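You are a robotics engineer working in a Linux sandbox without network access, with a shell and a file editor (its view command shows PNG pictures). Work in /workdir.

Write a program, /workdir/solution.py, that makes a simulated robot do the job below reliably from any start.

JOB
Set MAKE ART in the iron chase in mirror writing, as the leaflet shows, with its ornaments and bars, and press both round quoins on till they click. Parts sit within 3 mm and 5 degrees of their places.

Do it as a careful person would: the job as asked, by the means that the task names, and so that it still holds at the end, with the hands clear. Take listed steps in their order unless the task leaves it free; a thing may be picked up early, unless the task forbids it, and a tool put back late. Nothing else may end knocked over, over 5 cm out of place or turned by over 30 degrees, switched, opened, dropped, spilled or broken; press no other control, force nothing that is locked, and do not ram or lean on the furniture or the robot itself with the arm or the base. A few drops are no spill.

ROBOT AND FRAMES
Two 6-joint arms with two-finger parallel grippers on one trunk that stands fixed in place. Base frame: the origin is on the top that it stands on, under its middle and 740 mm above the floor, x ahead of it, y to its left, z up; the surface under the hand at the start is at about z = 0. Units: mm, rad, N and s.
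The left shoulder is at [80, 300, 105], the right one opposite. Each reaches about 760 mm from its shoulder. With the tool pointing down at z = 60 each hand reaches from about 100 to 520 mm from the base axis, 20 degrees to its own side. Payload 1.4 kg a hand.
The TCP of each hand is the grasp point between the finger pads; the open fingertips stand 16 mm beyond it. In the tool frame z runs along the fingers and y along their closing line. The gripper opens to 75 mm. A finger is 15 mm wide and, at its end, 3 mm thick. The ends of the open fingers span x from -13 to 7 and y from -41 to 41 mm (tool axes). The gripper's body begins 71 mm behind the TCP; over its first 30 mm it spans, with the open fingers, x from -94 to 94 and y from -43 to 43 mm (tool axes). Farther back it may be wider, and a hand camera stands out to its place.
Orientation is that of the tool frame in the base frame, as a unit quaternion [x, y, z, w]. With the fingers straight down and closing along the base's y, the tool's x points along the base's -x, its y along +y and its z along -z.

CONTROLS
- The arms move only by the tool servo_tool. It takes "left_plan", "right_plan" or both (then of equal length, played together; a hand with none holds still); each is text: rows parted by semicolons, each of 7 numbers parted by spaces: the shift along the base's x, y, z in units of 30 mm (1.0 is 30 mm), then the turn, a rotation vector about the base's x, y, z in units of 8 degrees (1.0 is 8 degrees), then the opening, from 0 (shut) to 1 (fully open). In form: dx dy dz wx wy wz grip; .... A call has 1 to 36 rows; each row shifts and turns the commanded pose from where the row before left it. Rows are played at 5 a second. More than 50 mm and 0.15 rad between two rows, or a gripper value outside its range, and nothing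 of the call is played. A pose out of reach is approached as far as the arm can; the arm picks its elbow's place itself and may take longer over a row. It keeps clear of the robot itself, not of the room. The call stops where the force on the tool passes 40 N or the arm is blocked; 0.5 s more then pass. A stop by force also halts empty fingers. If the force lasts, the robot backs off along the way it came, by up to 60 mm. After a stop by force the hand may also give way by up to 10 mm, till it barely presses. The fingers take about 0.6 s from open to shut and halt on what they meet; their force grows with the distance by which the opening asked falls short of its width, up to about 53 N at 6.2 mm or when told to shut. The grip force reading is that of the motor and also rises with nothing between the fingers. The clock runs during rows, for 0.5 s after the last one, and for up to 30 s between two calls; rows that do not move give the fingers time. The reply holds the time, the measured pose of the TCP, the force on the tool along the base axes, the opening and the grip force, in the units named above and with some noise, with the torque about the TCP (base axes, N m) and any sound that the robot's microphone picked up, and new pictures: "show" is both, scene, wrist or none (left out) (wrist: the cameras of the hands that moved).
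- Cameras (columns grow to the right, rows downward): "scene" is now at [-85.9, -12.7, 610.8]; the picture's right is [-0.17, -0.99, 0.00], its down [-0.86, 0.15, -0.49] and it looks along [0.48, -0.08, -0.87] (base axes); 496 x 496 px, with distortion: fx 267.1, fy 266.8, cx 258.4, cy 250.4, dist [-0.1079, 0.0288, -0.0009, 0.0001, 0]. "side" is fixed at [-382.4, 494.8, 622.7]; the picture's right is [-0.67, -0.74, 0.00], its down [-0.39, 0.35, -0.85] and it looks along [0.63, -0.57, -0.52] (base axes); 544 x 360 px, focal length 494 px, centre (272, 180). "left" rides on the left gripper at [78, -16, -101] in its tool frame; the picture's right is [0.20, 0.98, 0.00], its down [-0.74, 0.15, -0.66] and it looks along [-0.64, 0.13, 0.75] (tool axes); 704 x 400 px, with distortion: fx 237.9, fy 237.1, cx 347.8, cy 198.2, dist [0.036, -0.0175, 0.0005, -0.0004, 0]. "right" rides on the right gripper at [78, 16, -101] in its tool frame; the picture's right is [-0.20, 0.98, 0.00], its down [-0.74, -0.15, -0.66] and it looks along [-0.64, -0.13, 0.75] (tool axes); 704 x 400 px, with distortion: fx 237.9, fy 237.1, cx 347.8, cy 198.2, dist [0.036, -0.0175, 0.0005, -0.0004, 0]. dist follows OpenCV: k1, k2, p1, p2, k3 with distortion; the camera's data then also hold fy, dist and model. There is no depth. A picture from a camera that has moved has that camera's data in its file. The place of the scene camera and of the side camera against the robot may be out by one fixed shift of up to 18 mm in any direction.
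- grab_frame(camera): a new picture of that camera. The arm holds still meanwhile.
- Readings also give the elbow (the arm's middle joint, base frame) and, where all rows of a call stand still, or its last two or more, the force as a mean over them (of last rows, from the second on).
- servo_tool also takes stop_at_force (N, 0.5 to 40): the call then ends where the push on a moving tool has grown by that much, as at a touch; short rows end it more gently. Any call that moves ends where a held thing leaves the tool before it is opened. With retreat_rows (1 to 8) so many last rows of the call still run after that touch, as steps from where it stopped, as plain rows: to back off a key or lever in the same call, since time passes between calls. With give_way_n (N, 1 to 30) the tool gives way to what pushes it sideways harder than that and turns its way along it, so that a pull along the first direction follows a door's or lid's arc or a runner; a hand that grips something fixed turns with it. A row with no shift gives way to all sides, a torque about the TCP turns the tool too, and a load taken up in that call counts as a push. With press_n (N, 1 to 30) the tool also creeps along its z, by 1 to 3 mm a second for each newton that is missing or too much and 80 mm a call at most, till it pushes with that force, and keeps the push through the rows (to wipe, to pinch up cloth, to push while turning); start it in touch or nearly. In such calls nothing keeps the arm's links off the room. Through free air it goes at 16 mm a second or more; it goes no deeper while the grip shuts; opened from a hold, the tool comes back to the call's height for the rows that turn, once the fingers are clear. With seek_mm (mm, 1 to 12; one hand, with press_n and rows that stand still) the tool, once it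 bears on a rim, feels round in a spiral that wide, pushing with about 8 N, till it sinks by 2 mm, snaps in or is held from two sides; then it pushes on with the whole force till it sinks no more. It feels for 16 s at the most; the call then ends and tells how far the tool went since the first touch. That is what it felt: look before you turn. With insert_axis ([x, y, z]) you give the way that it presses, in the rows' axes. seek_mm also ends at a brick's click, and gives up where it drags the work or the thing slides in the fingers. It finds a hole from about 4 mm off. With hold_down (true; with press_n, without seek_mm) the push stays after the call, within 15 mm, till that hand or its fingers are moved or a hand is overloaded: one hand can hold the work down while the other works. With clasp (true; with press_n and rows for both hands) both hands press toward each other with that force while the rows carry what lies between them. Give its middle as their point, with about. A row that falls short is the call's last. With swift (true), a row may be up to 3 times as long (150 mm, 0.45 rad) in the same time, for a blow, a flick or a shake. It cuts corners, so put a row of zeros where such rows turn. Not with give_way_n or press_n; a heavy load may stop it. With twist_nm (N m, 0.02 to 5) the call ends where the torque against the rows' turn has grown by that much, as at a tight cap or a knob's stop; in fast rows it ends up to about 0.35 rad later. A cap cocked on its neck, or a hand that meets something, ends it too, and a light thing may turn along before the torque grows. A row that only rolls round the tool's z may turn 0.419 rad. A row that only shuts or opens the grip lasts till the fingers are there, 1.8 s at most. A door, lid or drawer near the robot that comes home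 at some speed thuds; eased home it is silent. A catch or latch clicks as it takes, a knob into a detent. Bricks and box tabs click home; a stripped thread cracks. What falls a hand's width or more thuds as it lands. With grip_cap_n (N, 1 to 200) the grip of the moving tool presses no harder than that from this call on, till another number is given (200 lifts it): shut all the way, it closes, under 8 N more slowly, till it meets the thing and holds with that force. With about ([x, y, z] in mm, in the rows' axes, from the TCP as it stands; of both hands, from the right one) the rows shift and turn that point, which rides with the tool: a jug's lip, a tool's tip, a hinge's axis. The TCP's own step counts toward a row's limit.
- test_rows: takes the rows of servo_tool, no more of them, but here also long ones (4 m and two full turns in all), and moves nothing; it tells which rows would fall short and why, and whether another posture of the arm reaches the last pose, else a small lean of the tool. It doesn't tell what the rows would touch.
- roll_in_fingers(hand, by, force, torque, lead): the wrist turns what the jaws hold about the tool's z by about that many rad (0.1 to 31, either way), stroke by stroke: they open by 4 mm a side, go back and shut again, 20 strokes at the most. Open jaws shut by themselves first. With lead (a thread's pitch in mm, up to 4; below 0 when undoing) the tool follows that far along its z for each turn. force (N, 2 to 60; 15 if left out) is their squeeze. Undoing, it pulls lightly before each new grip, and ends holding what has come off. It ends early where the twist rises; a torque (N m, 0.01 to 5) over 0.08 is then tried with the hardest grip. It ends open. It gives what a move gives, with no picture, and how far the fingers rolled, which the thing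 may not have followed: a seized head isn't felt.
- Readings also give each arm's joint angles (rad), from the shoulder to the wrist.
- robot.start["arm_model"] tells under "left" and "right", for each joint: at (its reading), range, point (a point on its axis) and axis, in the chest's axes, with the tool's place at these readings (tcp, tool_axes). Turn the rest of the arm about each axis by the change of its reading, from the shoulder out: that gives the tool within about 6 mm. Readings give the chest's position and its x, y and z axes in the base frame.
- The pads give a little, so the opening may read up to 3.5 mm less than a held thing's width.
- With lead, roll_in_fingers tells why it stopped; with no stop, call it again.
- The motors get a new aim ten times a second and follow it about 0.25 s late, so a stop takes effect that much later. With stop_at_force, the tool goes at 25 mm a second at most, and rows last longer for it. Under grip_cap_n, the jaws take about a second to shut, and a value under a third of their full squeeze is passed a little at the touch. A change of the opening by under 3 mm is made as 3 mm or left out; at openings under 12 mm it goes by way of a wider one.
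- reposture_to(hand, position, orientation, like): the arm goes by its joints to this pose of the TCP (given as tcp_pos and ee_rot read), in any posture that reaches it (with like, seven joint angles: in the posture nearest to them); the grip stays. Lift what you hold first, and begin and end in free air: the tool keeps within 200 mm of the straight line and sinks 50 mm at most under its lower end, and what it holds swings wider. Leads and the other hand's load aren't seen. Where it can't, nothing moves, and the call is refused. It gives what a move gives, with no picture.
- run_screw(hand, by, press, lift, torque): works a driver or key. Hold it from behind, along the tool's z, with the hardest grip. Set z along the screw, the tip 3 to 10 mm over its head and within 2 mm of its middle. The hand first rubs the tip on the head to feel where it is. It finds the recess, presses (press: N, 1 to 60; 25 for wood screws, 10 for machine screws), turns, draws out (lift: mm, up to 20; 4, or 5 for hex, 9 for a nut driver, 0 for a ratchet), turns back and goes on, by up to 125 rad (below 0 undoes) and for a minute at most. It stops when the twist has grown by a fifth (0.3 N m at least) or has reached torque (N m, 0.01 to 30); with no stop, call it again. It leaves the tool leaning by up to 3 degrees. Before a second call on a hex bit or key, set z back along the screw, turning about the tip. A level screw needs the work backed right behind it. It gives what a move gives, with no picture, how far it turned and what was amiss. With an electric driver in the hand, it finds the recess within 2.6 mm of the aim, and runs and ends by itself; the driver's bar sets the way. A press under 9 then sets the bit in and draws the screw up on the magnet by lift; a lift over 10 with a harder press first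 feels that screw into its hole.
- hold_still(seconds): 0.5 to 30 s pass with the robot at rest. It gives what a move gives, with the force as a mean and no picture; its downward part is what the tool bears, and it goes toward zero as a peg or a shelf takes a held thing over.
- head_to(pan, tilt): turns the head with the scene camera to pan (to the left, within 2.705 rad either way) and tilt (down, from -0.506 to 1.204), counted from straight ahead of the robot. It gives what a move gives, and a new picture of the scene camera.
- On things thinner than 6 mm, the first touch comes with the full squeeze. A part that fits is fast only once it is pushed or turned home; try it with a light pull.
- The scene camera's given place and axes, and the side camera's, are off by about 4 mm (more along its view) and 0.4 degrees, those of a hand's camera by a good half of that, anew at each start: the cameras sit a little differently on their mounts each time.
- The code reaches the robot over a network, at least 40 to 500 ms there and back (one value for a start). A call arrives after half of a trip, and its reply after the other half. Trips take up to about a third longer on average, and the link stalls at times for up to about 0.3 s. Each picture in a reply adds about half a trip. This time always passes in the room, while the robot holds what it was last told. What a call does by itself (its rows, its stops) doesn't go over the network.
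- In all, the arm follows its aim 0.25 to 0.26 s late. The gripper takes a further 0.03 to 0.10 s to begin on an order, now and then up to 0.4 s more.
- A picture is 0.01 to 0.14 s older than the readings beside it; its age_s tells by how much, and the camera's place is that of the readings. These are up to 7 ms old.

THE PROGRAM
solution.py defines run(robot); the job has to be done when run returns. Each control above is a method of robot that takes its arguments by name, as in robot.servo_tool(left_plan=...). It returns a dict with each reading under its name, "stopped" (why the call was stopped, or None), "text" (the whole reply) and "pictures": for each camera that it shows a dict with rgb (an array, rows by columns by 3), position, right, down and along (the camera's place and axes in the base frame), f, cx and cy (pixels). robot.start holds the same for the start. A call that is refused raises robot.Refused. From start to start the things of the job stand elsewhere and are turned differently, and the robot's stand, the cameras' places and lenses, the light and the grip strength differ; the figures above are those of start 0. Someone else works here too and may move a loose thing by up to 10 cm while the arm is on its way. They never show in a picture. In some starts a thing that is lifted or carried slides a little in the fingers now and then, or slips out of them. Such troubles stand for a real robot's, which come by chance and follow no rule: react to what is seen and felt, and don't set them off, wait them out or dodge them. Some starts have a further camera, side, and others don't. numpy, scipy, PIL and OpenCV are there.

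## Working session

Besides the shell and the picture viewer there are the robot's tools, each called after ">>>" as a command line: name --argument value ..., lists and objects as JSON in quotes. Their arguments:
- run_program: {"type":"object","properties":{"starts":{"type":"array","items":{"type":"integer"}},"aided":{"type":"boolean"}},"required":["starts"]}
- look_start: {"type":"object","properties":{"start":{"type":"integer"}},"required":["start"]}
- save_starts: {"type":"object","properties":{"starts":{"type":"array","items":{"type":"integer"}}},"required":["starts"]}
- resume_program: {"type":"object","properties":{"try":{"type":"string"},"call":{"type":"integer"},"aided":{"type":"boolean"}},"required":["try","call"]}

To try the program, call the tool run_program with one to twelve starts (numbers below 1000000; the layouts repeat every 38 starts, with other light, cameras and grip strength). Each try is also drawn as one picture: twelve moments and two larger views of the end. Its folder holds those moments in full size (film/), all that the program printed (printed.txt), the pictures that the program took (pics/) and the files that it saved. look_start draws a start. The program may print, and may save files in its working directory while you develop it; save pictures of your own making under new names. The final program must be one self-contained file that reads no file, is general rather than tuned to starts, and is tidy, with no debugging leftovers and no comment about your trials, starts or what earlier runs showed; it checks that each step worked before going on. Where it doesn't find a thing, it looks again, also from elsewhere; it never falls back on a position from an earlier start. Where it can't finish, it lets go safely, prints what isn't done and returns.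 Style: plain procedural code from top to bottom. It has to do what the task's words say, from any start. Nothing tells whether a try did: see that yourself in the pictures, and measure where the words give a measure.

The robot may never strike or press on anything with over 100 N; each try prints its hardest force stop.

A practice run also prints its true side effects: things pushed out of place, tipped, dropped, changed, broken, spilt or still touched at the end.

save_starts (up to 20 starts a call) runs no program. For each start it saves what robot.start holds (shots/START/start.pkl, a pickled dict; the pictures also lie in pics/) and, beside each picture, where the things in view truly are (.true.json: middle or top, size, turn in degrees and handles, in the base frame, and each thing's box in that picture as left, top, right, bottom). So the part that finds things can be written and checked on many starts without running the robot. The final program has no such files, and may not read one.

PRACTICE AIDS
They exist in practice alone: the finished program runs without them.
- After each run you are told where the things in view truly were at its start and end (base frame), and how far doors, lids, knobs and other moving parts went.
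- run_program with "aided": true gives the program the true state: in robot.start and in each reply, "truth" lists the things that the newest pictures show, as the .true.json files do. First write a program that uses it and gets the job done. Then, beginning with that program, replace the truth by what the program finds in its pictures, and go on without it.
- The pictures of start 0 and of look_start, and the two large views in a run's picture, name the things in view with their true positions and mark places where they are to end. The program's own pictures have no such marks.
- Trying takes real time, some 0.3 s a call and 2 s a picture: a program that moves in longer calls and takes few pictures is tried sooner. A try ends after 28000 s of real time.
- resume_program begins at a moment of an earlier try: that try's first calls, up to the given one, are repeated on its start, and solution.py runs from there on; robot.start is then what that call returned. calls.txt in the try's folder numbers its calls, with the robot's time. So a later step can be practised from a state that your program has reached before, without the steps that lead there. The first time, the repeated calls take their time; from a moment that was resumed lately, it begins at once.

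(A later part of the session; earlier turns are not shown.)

View /workdir/v/m0.png

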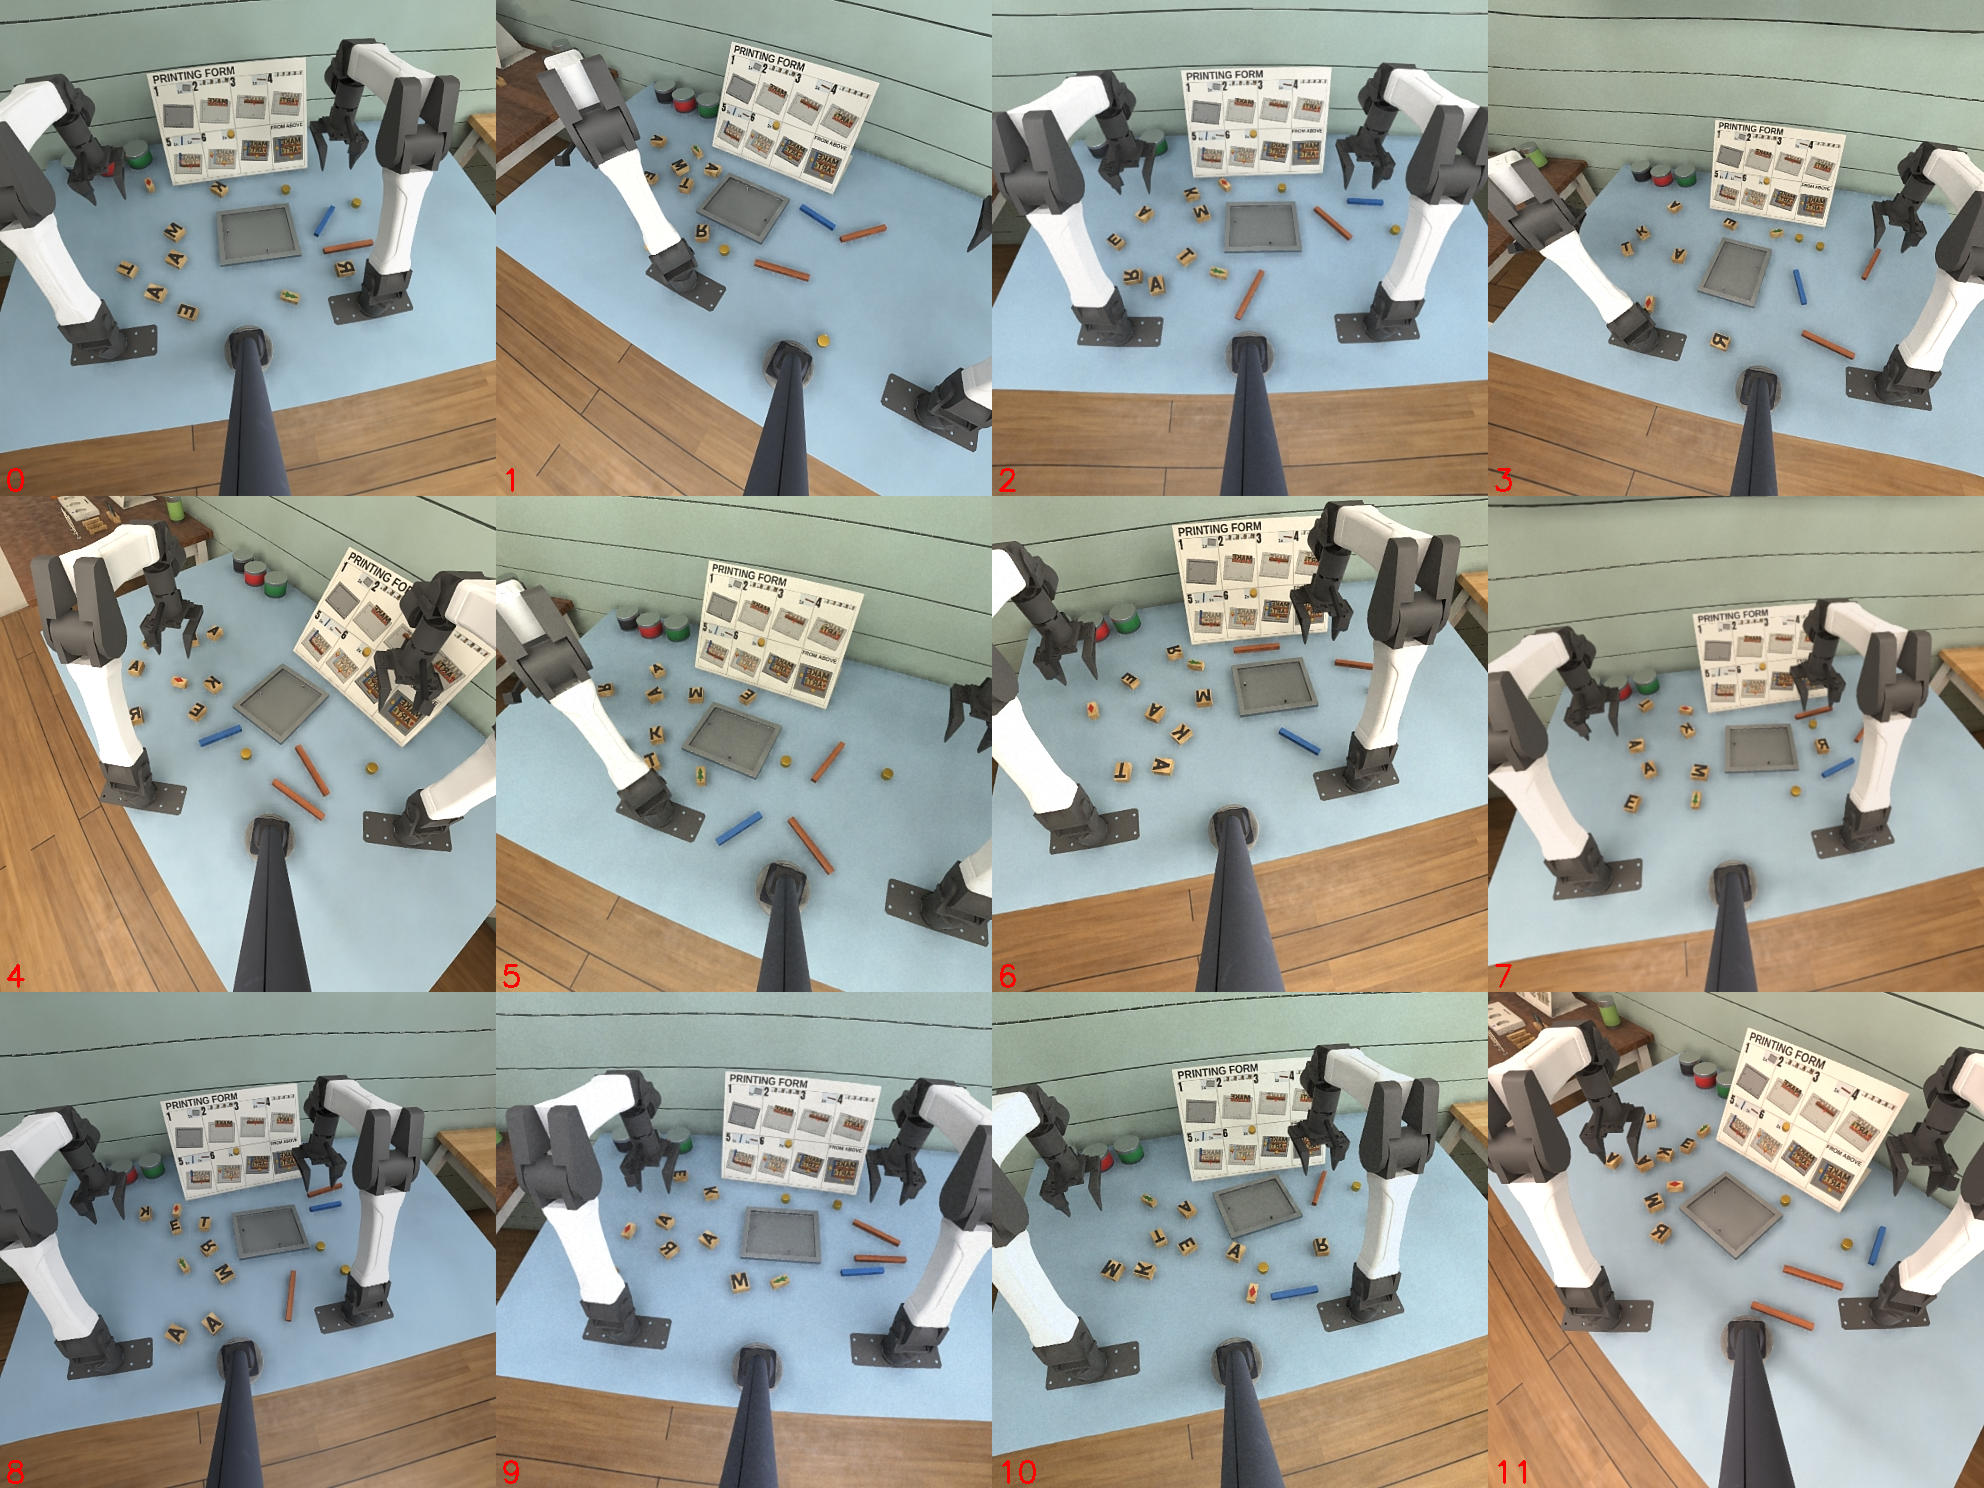

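View /workdir/v/m1.png

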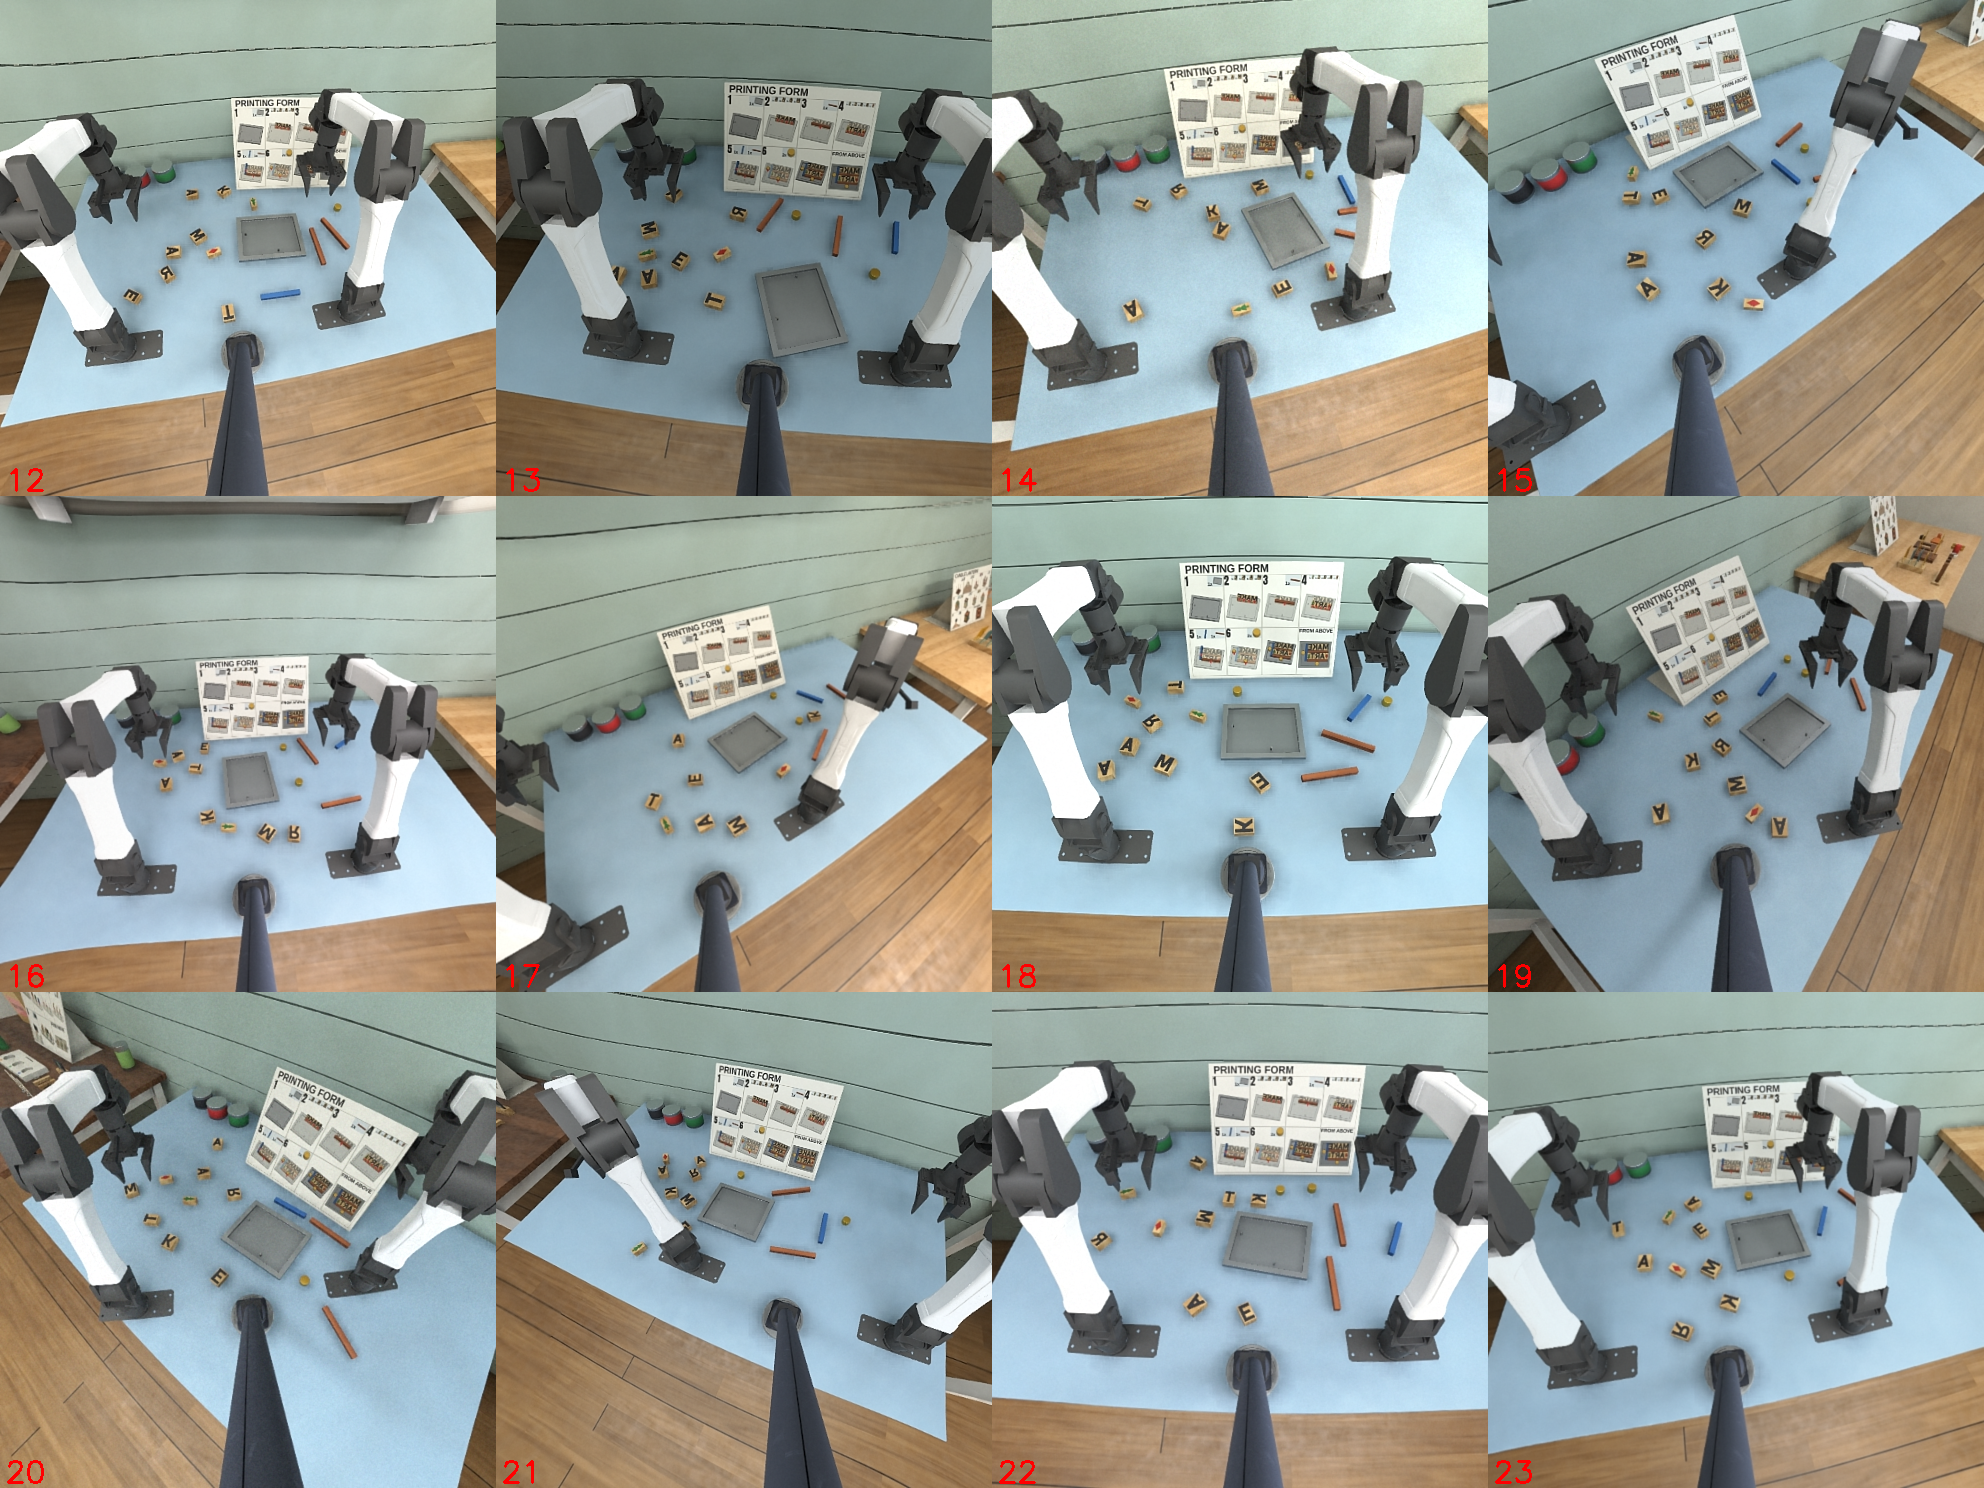

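View /workdir/v/m2.png

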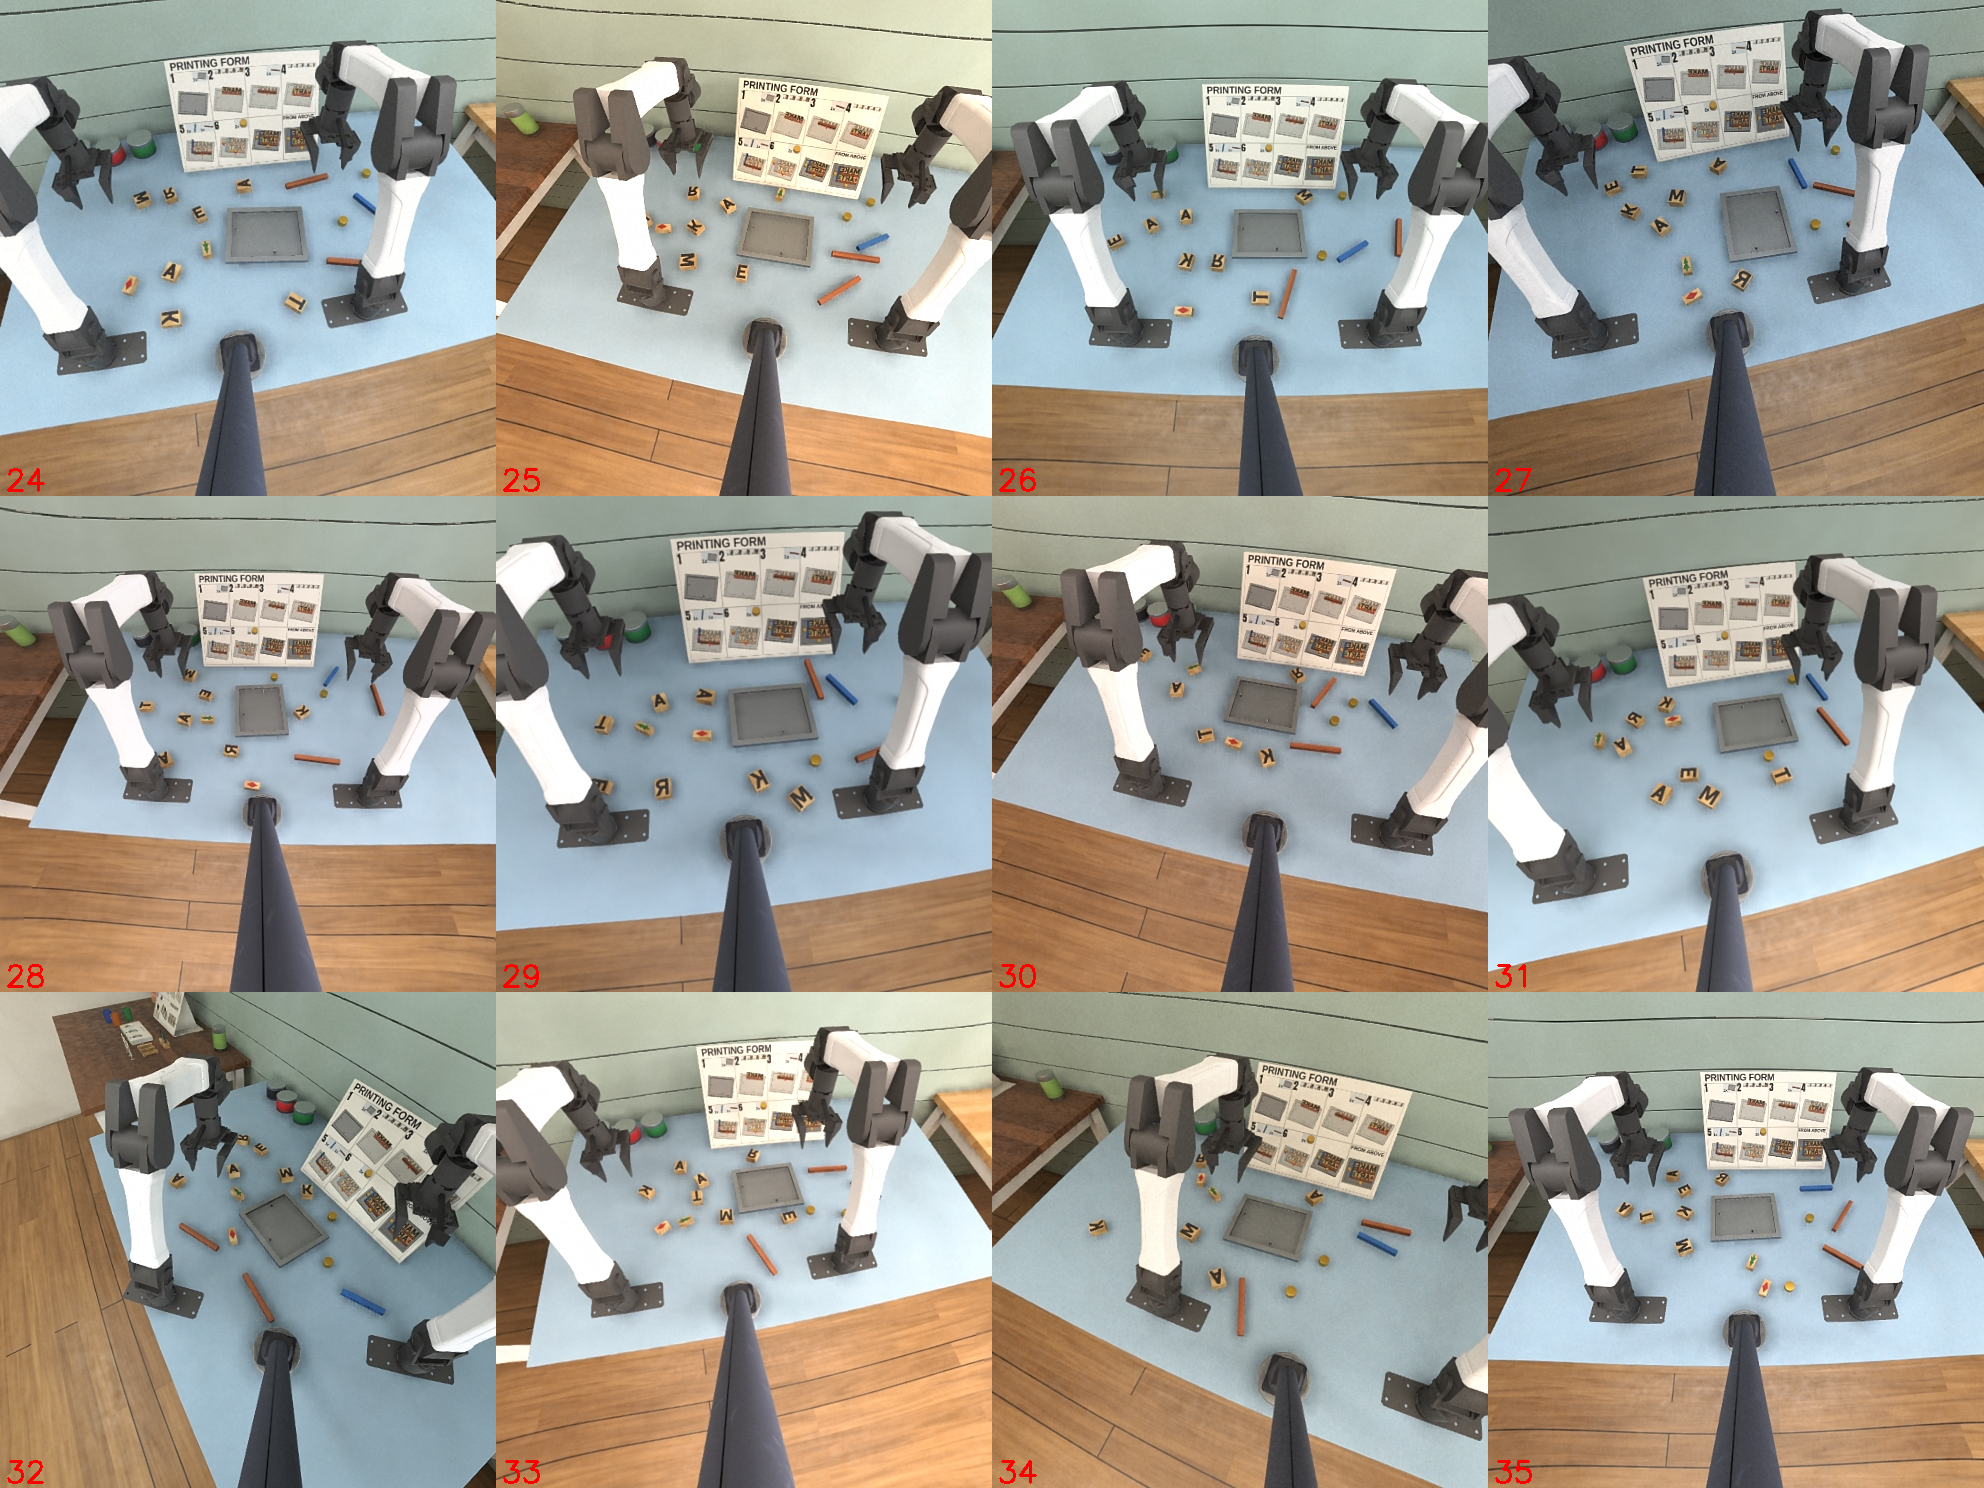

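>>> look_start --start 18

```text
t: 0.0
left_tcp_pos: [398.6, 294.9, 115.0]
left_ee_rot: [-0.001, 1.0, -0.003, -0.006]
left_wrist_force: [-0.6, 0.2, 0.3]
left_ft_torque: [-0.02, -0.03, 0.0]
left_opening: 74.9
left_grip_force: 0.1
left_joint angles: [0.01, 0.443, 0.0, 1.323, 1.386, 1.564, 0.012]
left_elbow: [193.0, 298.9, 343.0]
right_tcp_pos: [394.0, -295.2, 122.2]
right_ee_rot: [0.001, 1.0, 0.004, -0.02]
right_wrist_force: [0.4, 0.1, 0.1]
right_ft_torque: [-0.02, 0.05, 0.0]
right_opening: 74.9
right_grip_force: 0.1
right_joint angles: [0.009, 0.456, 0.0, 1.283, 1.445, 1.562, 0.01]
right_elbow: [196.0, -299.0, 342.1]
chest position: [0.2, 0.0, 105.1]
chest axes: [[1.0, 0.0, 0.0], [0.0, 1.0, 0.0], [0.0, 0.0, 1.0]]
head pan, tilt: [0.0, 1.007]
pictures: runs/003_start18/pics/000_scene.png, runs/003_start18/pics/000_right.png, runs/003_start18/pics/000_left.png, runs/003_start18/pics/000_side.png
```

```bash
cd /workdir; python3 -c "
import cv2,numpy as np,pickle
A=pickle.load(open('allt.pkl','rb'))
for s in A:
  for t in A[s]:
    if t['name']=='leaflet': print(s,t)
for k in range(1):
    ims=[cv2.imread(f'shots/{s}/pics/000_right.png') for s in [4,6,7,10,14,32]]
    cv2.imwrite(f'v/m{k}.png',np.vstack([np.hstack(ims[i*2:i*2+2]) for i in range(3)]))
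"
```

```text
3 {'name': 'leaflet', 'centre': [647.0, 65.0, 133.0], 'size': [420.0, 193.0, 265.0], 'yaw': -91.0, 'tilt': 0, 'foot_top_z': [0.0, 265.0], 'box': [-64, 218, 148, 467]}
4 {'name': 'leaflet', 'centre': [484.0, -220.0, 133.0], 'size': [420.0, 193.0, 265.0], 'yaw': -134.0, 'tilt': 0, 'foot_top_z': [0.0, 265.0], 'box': [-54, 91, 85, 395]}
6 {'name': 'leaflet', 'centre': [642.0, -189.0, 133.0], 'size': [420.0, 193.0, 265.0], 'yaw': -94.0, 'tilt': 0, 'foot_top_z': [0.0, 265.0], 'box': [-63, 159, 148, 467]}
7 {'name': 'leaflet', 'centre': [634.0, -194.0, 133.0], 'size': [420.0, 193.0, 265.0], 'yaw': -88.0, 'tilt': 0, 'foot_top_z': [0.0, 265.0], 'box': [-62, 146, 124, 465]}
10 {'name': 'leaflet', 'centre': [625.0, -177.0, 133.0], 'size': [420.0, 193.0, 265.0], 'yaw': -91.0, 'tilt': 0, 'foot_top_z': [0.0, 265.0], 'box': [-62, 145, 141, 466]}
11 {'name': 'leaflet', 'centre': [525.0, -140.0, 133.0], 'size': [420.0, 193.0, 265.0], 'yaw': -129.0, 'tilt': 0, 'foot_top_z': [0.0, 265.0], 'box': [-47, 61, 162, 467]}
12 {'name': 'leaflet', 'centre': [644.0, -271.0, 133.0], 'size': [420.0, 193.0, 265.0], 'yaw': -96.0, 'tilt': 0, 'foot_top_z': [0.0, 265.0], 'box': [-64, 199, 111, 464]}
14 {'name': 'leaflet', 'centre': [654.0, -170.0, 133.0], 'size': [420.0, 193.0, 265.0], 'yaw': -93.0, 'tilt': 0, 'foot_top_z': [0.0, 265.0], 'box': [-63, 154, 141, 466]}
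20 {'name': 'leaflet', 'centre': [432.0, -239.0, 133.0], 'size': [420.0, 193.0, 265.0], 'yaw': -138.0, 'tilt': 0, 'foot_top_z': [0.0, 265.0], 'box': [-59, 88, 29, 276]}
23 {'name': 'leaflet', 'centre': [641.0, -242.0, 133.0], 'size': [420.0, 193.0, 265.0], 'yaw': -94.0, 'tilt': 0, 'foot_top_z': [0.0, 265.0], 'box': [-62, 145, 103, 435]}
32 {'name': 'leaflet', 'centre': [511.0, -175.0, 133.0], 'size': [420.0, 193.0, 265.0], 'yaw': -131.0, 'tilt': 0, 'foot_top_z': [0.0, 265.0], 'box': [-59, 120, 120, 465]}
33 {'name': 'leaflet', 'centre': [642.0, -195.0, 133.0], 'size': [420.0, 193.0, 265.0], 'yaw': -93.0, 'tilt': 0, 'foot_top_z': [0.0, 265.0], 'box': [-63, 154, 130, 465]}
34 {'name': 'leaflet', 'centre': [657.0, 109.0, 133.0], 'size': [420.0, 193.0, 265.0], 'yaw': -89.0, 'tilt': 0, 'foot_top_z': [0.0, 265.0], 'box': [-64, 205, 342, 470]}
37 {'name': 'leaflet', 'centre': [645.0, 90.0, 133.0], 'size': [420.0, 193.0, 265.0], 'yaw': -95.0, 'tilt': 0, 'foot_top_z': [0.0, 265.0], 'box': [-63, 159, 334, 470]}
```

View /workdir/v/m0.png

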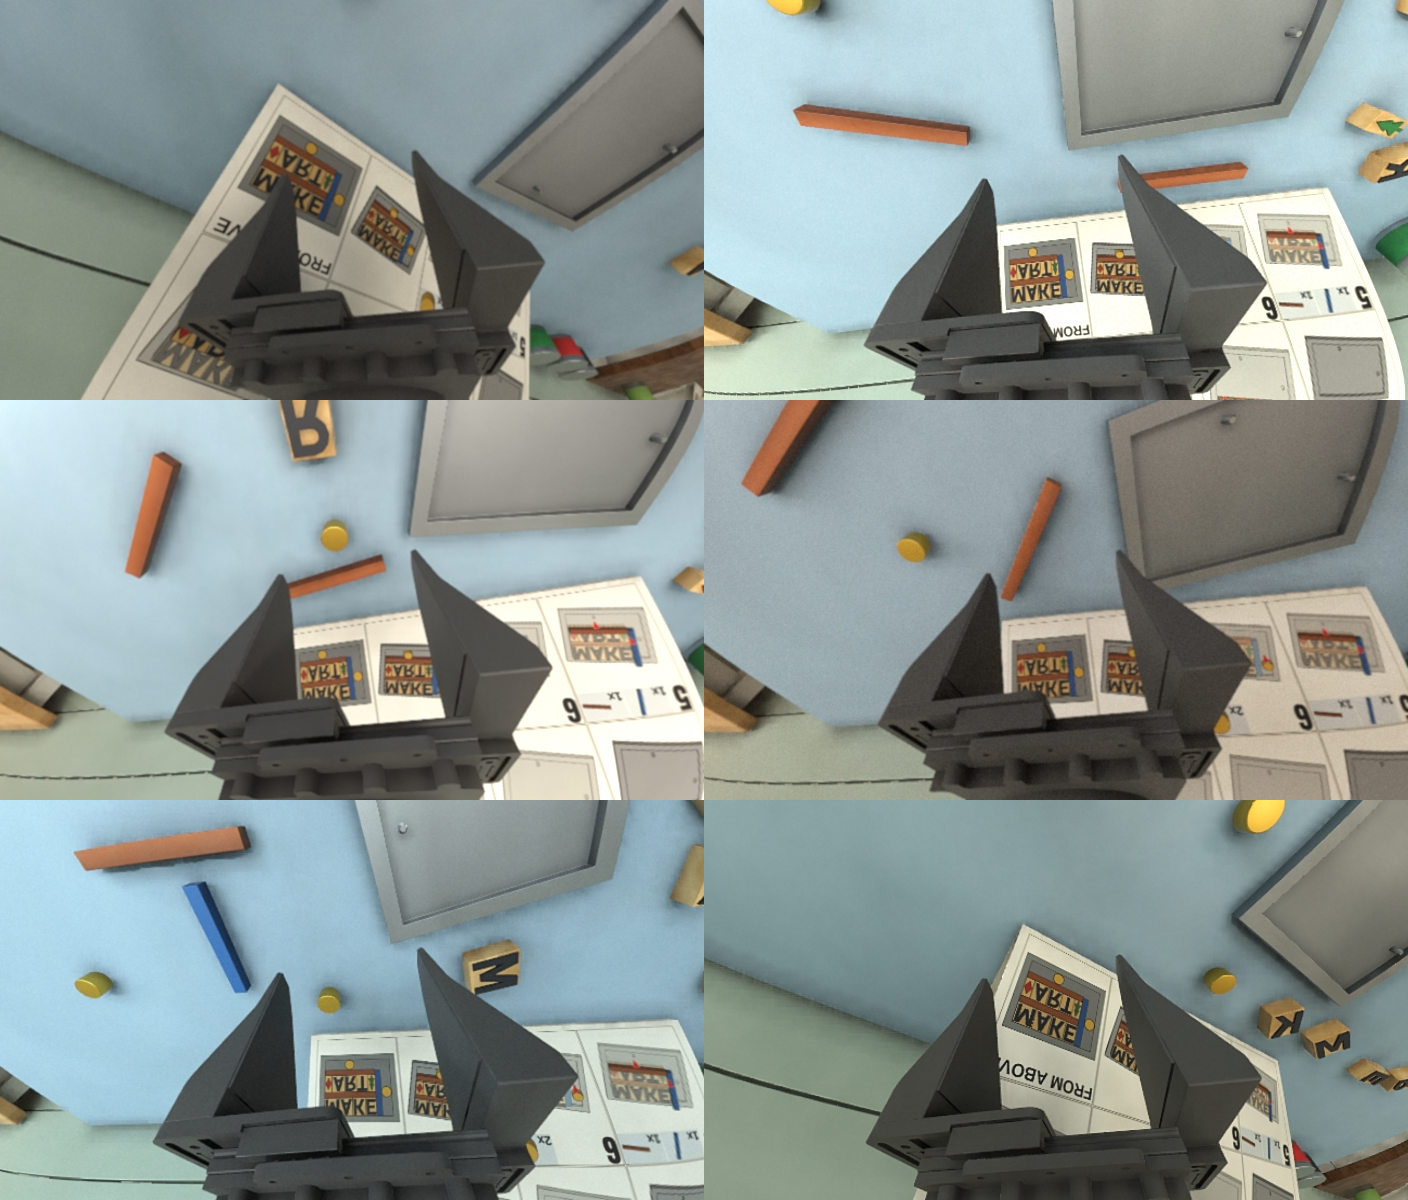

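View /workdir/runs/003_start18/pics/000_scene.png

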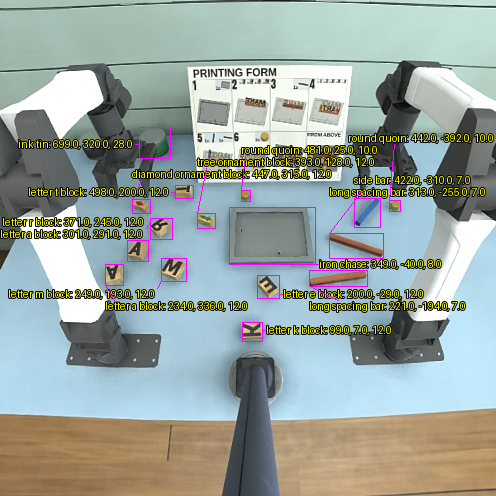

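```bash
cd /workdir; cat > solution.py <<'E'
import numpy as np, pickle, os, time
from scipy.spatial.transform import Rotation as Rot
LOG=[]
def run(robot):
    print(os.getcwd(), os.listdir('.'), os.cpu_count())
    S={'r':robot.start}
    LOG.append(('start',robot.start))
    def pose(h):
        r=S['r']; return np.array(r[h+'_tcp_pos']), Rot.from_quat(r[h+'_ee_rot'])
    cmd={h:pose(h) for h in ('left','right')}
    def go(h,p,R,grip=1,show='none',step=40,**kw):
        p0,R0=cmd[h]
        d=np.array(p)-p0; w=(R*R0.inv()).as_rotvec()
        n=int(max(1,np.ceil(np.linalg.norm(d)/step),np.ceil(np.linalg.norm(w)/0.13)))
        row=' '.join('%.5f'%v for v in list(d/n/30)+list(np.degrees(w)/n/8)+[grip])
        r=robot.servo_tool(**{h+'_plan':';'.join([row]*n+['0 0 0 0 0 0 %f'%grip]*2)},show=show,**kw)
        S['r']=r; cmd[h]=(np.array(p,float),R)
        q,Q=pose(h)
        print(h,'t',r['t'],'cmd',np.round(p,1),'err',np.round(q-p,1),np.round(np.degrees((Q*R.inv()).as_rotvec()),2),r['stopped'],r[h+'_wrist_force'],r[h+'_joint angles'])
        LOG.append((h,np.array(p),R.as_quat(),r))
        return r
    D=Rot.from_quat([0,1,0,0])
    def O(yaw,pitch=0): return Rot.from_euler('z',yaw,degrees=True)*Rot.from_euler('y',-pitch,degrees=True)*D
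    r=go('right',[399,-295,119],O(0),show='wrist')
    print(r['text']); print(r.keys())
    print(robot.test_rows(right_plan='8 0 0 0 0 0 1; 4 0 0 0 0 0 1'))
    for k in range(4): go('right',[399,-295,119],O(0))
    go('right',[330,-40,100],O(0),show='wrist')
    go('right',[330,-40,60],O(0),show='wrist')
    go('right',[300,-40,60],O(0),show='wrist')
    go('right',[380,-40,60],O(30),show='wrist')
    go('right',[330,20,50],O(90),show='wrist')
    go('right',[330,-90,50],O(60),show='wrist')
    go('right',[330,-40,120],O(0),show='wrist')
    for y in (-200,-100):
        go('right',[520,y,130],O(0,25),show='wrist')
        go('right',[535,y,70],O(0,25),show='wrist')
        go('right',[520,y,130],O(0,25))
        go('right',[570,y,210],O(0,25),show='wrist')
        go('right',[520,y,130],O(0,25))
    go('right',[399,-295,119],O(0))
    for y in (100,0):
        go('left',[520,y,130],O(0,25),show='wrist')
        go('left',[535,y,70],O(0,25),show='wrist')
        go('left',[520,y,130],O(0,25))
        go('left',[570,y,210],O(0,25),show='wrist')
        go('left',[520,y,130],O(0,25))
    go('left',[399,295,119],O(0))
    pickle.dump(LOG,open('log.pkl','wb'))
E
```

```text
(no output)
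```

>>> run_program --starts '[2]' --aided true

```text
start 2: the program ran to its end; ended at 70 s after 35 calls; force stops 0; side effects: none; picture: runs/004_start2/film.png
truly, at the start (base frame, mm): iron chase middle [349.0, -40.0, 8.0], turned -90.0 degrees; letter m block middle [392.0, 131.0, 12.0], turned 113.0 degrees; letter a block middle [171.0, 225.0, 12.0], turned -74.0 degrees; letter k block middle [465.0, 167.0, 12.0], turned 22.0 degrees; letter e block middle [301.0, 362.0, 12.0], turned 144.0 degrees; diamond ornament block middle [503.0, 69.0, 12.0], turned -51.0 degrees; letter a block middle [394.0, 298.0, 12.0], turned 57.0 degrees; letter r block middle [194.0, 291.0, 12.0], turned -172.0 degrees; letter t block middle [250.0, 159.0, 12.0], turned -135.0 degrees; tree ornament block middle [202.0, 73.0, 12.0], turned 163.0 degrees; long spacing bar middle [357.0, -242.0, 7.0], turned 37.0 degrees; long spacing bar middle [148.0, -4.0, 7.0], turned -27.0 degrees; side bar middle [435.0, -359.0, 7.0], turned 86.0 degrees; round quoin middle [489.0, -108.0, 10.0], turned 102.0 degrees; round quoin middle [327.0, -420.0, 10.0], turned -53.0 degrees; ink tin middle [699.0, 320.0, 28.0], turned 0.0 degrees
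truly, at the end (base frame, mm): iron chase middle [348.0, -39.0, 8.0], turned -89.0 degrees; letter m block middle [359.0, 268.0, 12.0], turned 92.0 degrees; letter a block middle [171.0, 225.0, 12.0], turned -74.0 degrees; letter k block middle [465.0, 167.0, 12.0], turned 22.0 degrees; letter e block middle [301.0, 362.0, 12.0], turned 144.0 degrees; diamond ornament block middle [503.0, 69.0, 12.0], turned -51.0 degrees; letter a block middle [398.0, 319.0, 12.0], turned 35.0 degrees; letter r block middle [194.0, 291.0, 12.0], turned -172.0 degrees; letter t block middle [250.0, 159.0, 12.0], turned -135.0 degrees; tree ornament block middle [202.0, 73.0, 12.0], turned 163.0 degrees; long spacing bar middle [357.0, -242.0, 7.0], turned 37.0 degrees; long spacing bar middle [148.0, -4.0, 7.0], turned -27.0 degrees; side bar middle [435.0, -359.0, 7.0], turned 86.0 degrees; round quoin middle [489.0, -108.0, 10.0], turned 102.0 degrees; round quoin middle [327.0, -420.0, 10.0], turned -53.0 degrees; ink tin middle [699.0, 320.0, 28.0], turned 0.0 degrees
 0.0, 1.414, 0.86, 1.67, 0.215]
right t 37.8 cmd [ 520 -100  130] err [-25.9   0.6 -34.5] [ 0.46 -0.29  0.57] None [-4.0, -2.7, -2.5] [0.459, 0.595, 0.0, 1.178, 0.962, 1.751, 0.412]
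right t 39.8 cmd [ 535 -100   70] err [-25.3   3.  -28.1] [ 0.67 -0.65  0.15] None [0.0, 0.0, 1.5] [0.449, 0.667, 0.0, 1.278, 0.784, 1.751, 0.412]
right t 41.6 cmd [ 520 -100  130] err [-27.   -2.3 -46. ] [-0.32  1.21  0.4 ] None [0.3, 0.1, -2.0] [0.454, 0.616, 0.0, 1.187, 0.962, 1.751, 0.414]
right t 43.2 cmd [ 570 -100  210] err [-41.6   1.7 -60.2] [ 0.3  -0.41 -0.29] None [-4.6, -1.5, -2.4] [0.431, 0.939, 0.0, 0.349, 1.445, 1.749, 0.4]
right t 45.4 cmd [ 520 -100  130] err [-41.3  -0.4 -69. ] [-0.32  1.1   0.4 ] None [4.9, 2.6, 0.1] [0.473, 0.567, 0.0, 1.354, 0.845, 1.758, 0.428]
right t 48.0 cmd [ 399 -295  119] err [-37.2  -3.7 -64.8] [-0.69  0.   -0.57] None [3.9, 0.9, -0.5] [0.009, 0.312, 0.0, 1.745, 1.084, 1.583, 0.019]
left t 50.5 cmd [520 100 130] err [-2.6  3.3  4.8] [-0.42 -0.07 -0.21] None [-5.4, 2.9, -3.5] [0.429, 0.745, 0.0, 0.771, 1.222, 1.74, 0.391]
left t 52.4 cmd [535 100  70] err [-2.2 -1.7  9.4] [-0.65 -0.54 -0.26] None [0.4, -1.1, 2.0] [0.426, 0.766, 0.0, 0.96, 1.002, 1.74, 0.389]
left t 54.2 cmd [520 100 130] err [1.  1.3 0.1] [-0.4   0.04 -0.32] None [-3.2, 1.4, -2.9] [0.429, 0.768, 0.0, 0.752, 1.218, 1.74, 0.389]
left t 55.4 cmd [570 100 210] err [-40.3  -0.9 -56.5] [-0.65 -0.77 -0.26] None [-3.9, 2.0, -0.6] [0.426, 0.935, 0.0, 0.344, 1.443, 1.738, 0.389]
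left t 57.6 cmd [520 100 130] err [-38.6   1.9 -68.8] [ 0.12  1.1  -0.56] None [5.0, -1.4, 0.8] [0.466, 0.572, 0.0, 1.346, 0.845, 1.752, 0.422]
left t 59.5 cmd [520   0 130] err [-39.9   4.7 -58.4] [-0.57 -0.07 -0.6 ] None [-4.6, 4.5, -1.8] [0.646, 0.801, 0.0, 0.927, 1.049, 1.819, 0.592]
left t 61.3 cmd [535   0  70] err [-37.1   0.5 -53. ] [-0.7  -0.54 -0.04] None [-0.4, -0.4, 1.3] [0.632, 0.887, 0.0, 0.993, 0.888, 1.819, 0.586]
left t 63.2 cmd [520   0 130] err [-37.    6.  -75.9] [ 0.52  1.23 -0.24] None [1.5, -0.1, -1.1] [0.641, 0.85, 0.0, 0.902, 1.054, 1.819, 0.592]
left t 64.5 cmd [570   0 210] err [ -68.6   -0.3 -100.2] [-1.03 -1.35 -0.11] None [-2.2, 1.2, 1.0] [0.63, 1.054, 0.0, 0.298, 1.398, 1.819, 0.581]
left t 66.6 cmd [520   0 130] err [ -69.     2.2 -112.2] [-0.04  0.4  -0.36] None [3.9, -3.6, 2.3] [0.688, 0.728, 0.0, 1.262, 0.81, 1.836, 0.635]
left t 69.5 cmd [399 295 119] err [ -48.2   -8.6 -102.5] [-2.18 -4.93 -0.11] None [4.6, -4.4, 4.6] [0.023, 0.243, 0.0, 1.984, 0.829, 1.534, 0.023]
```

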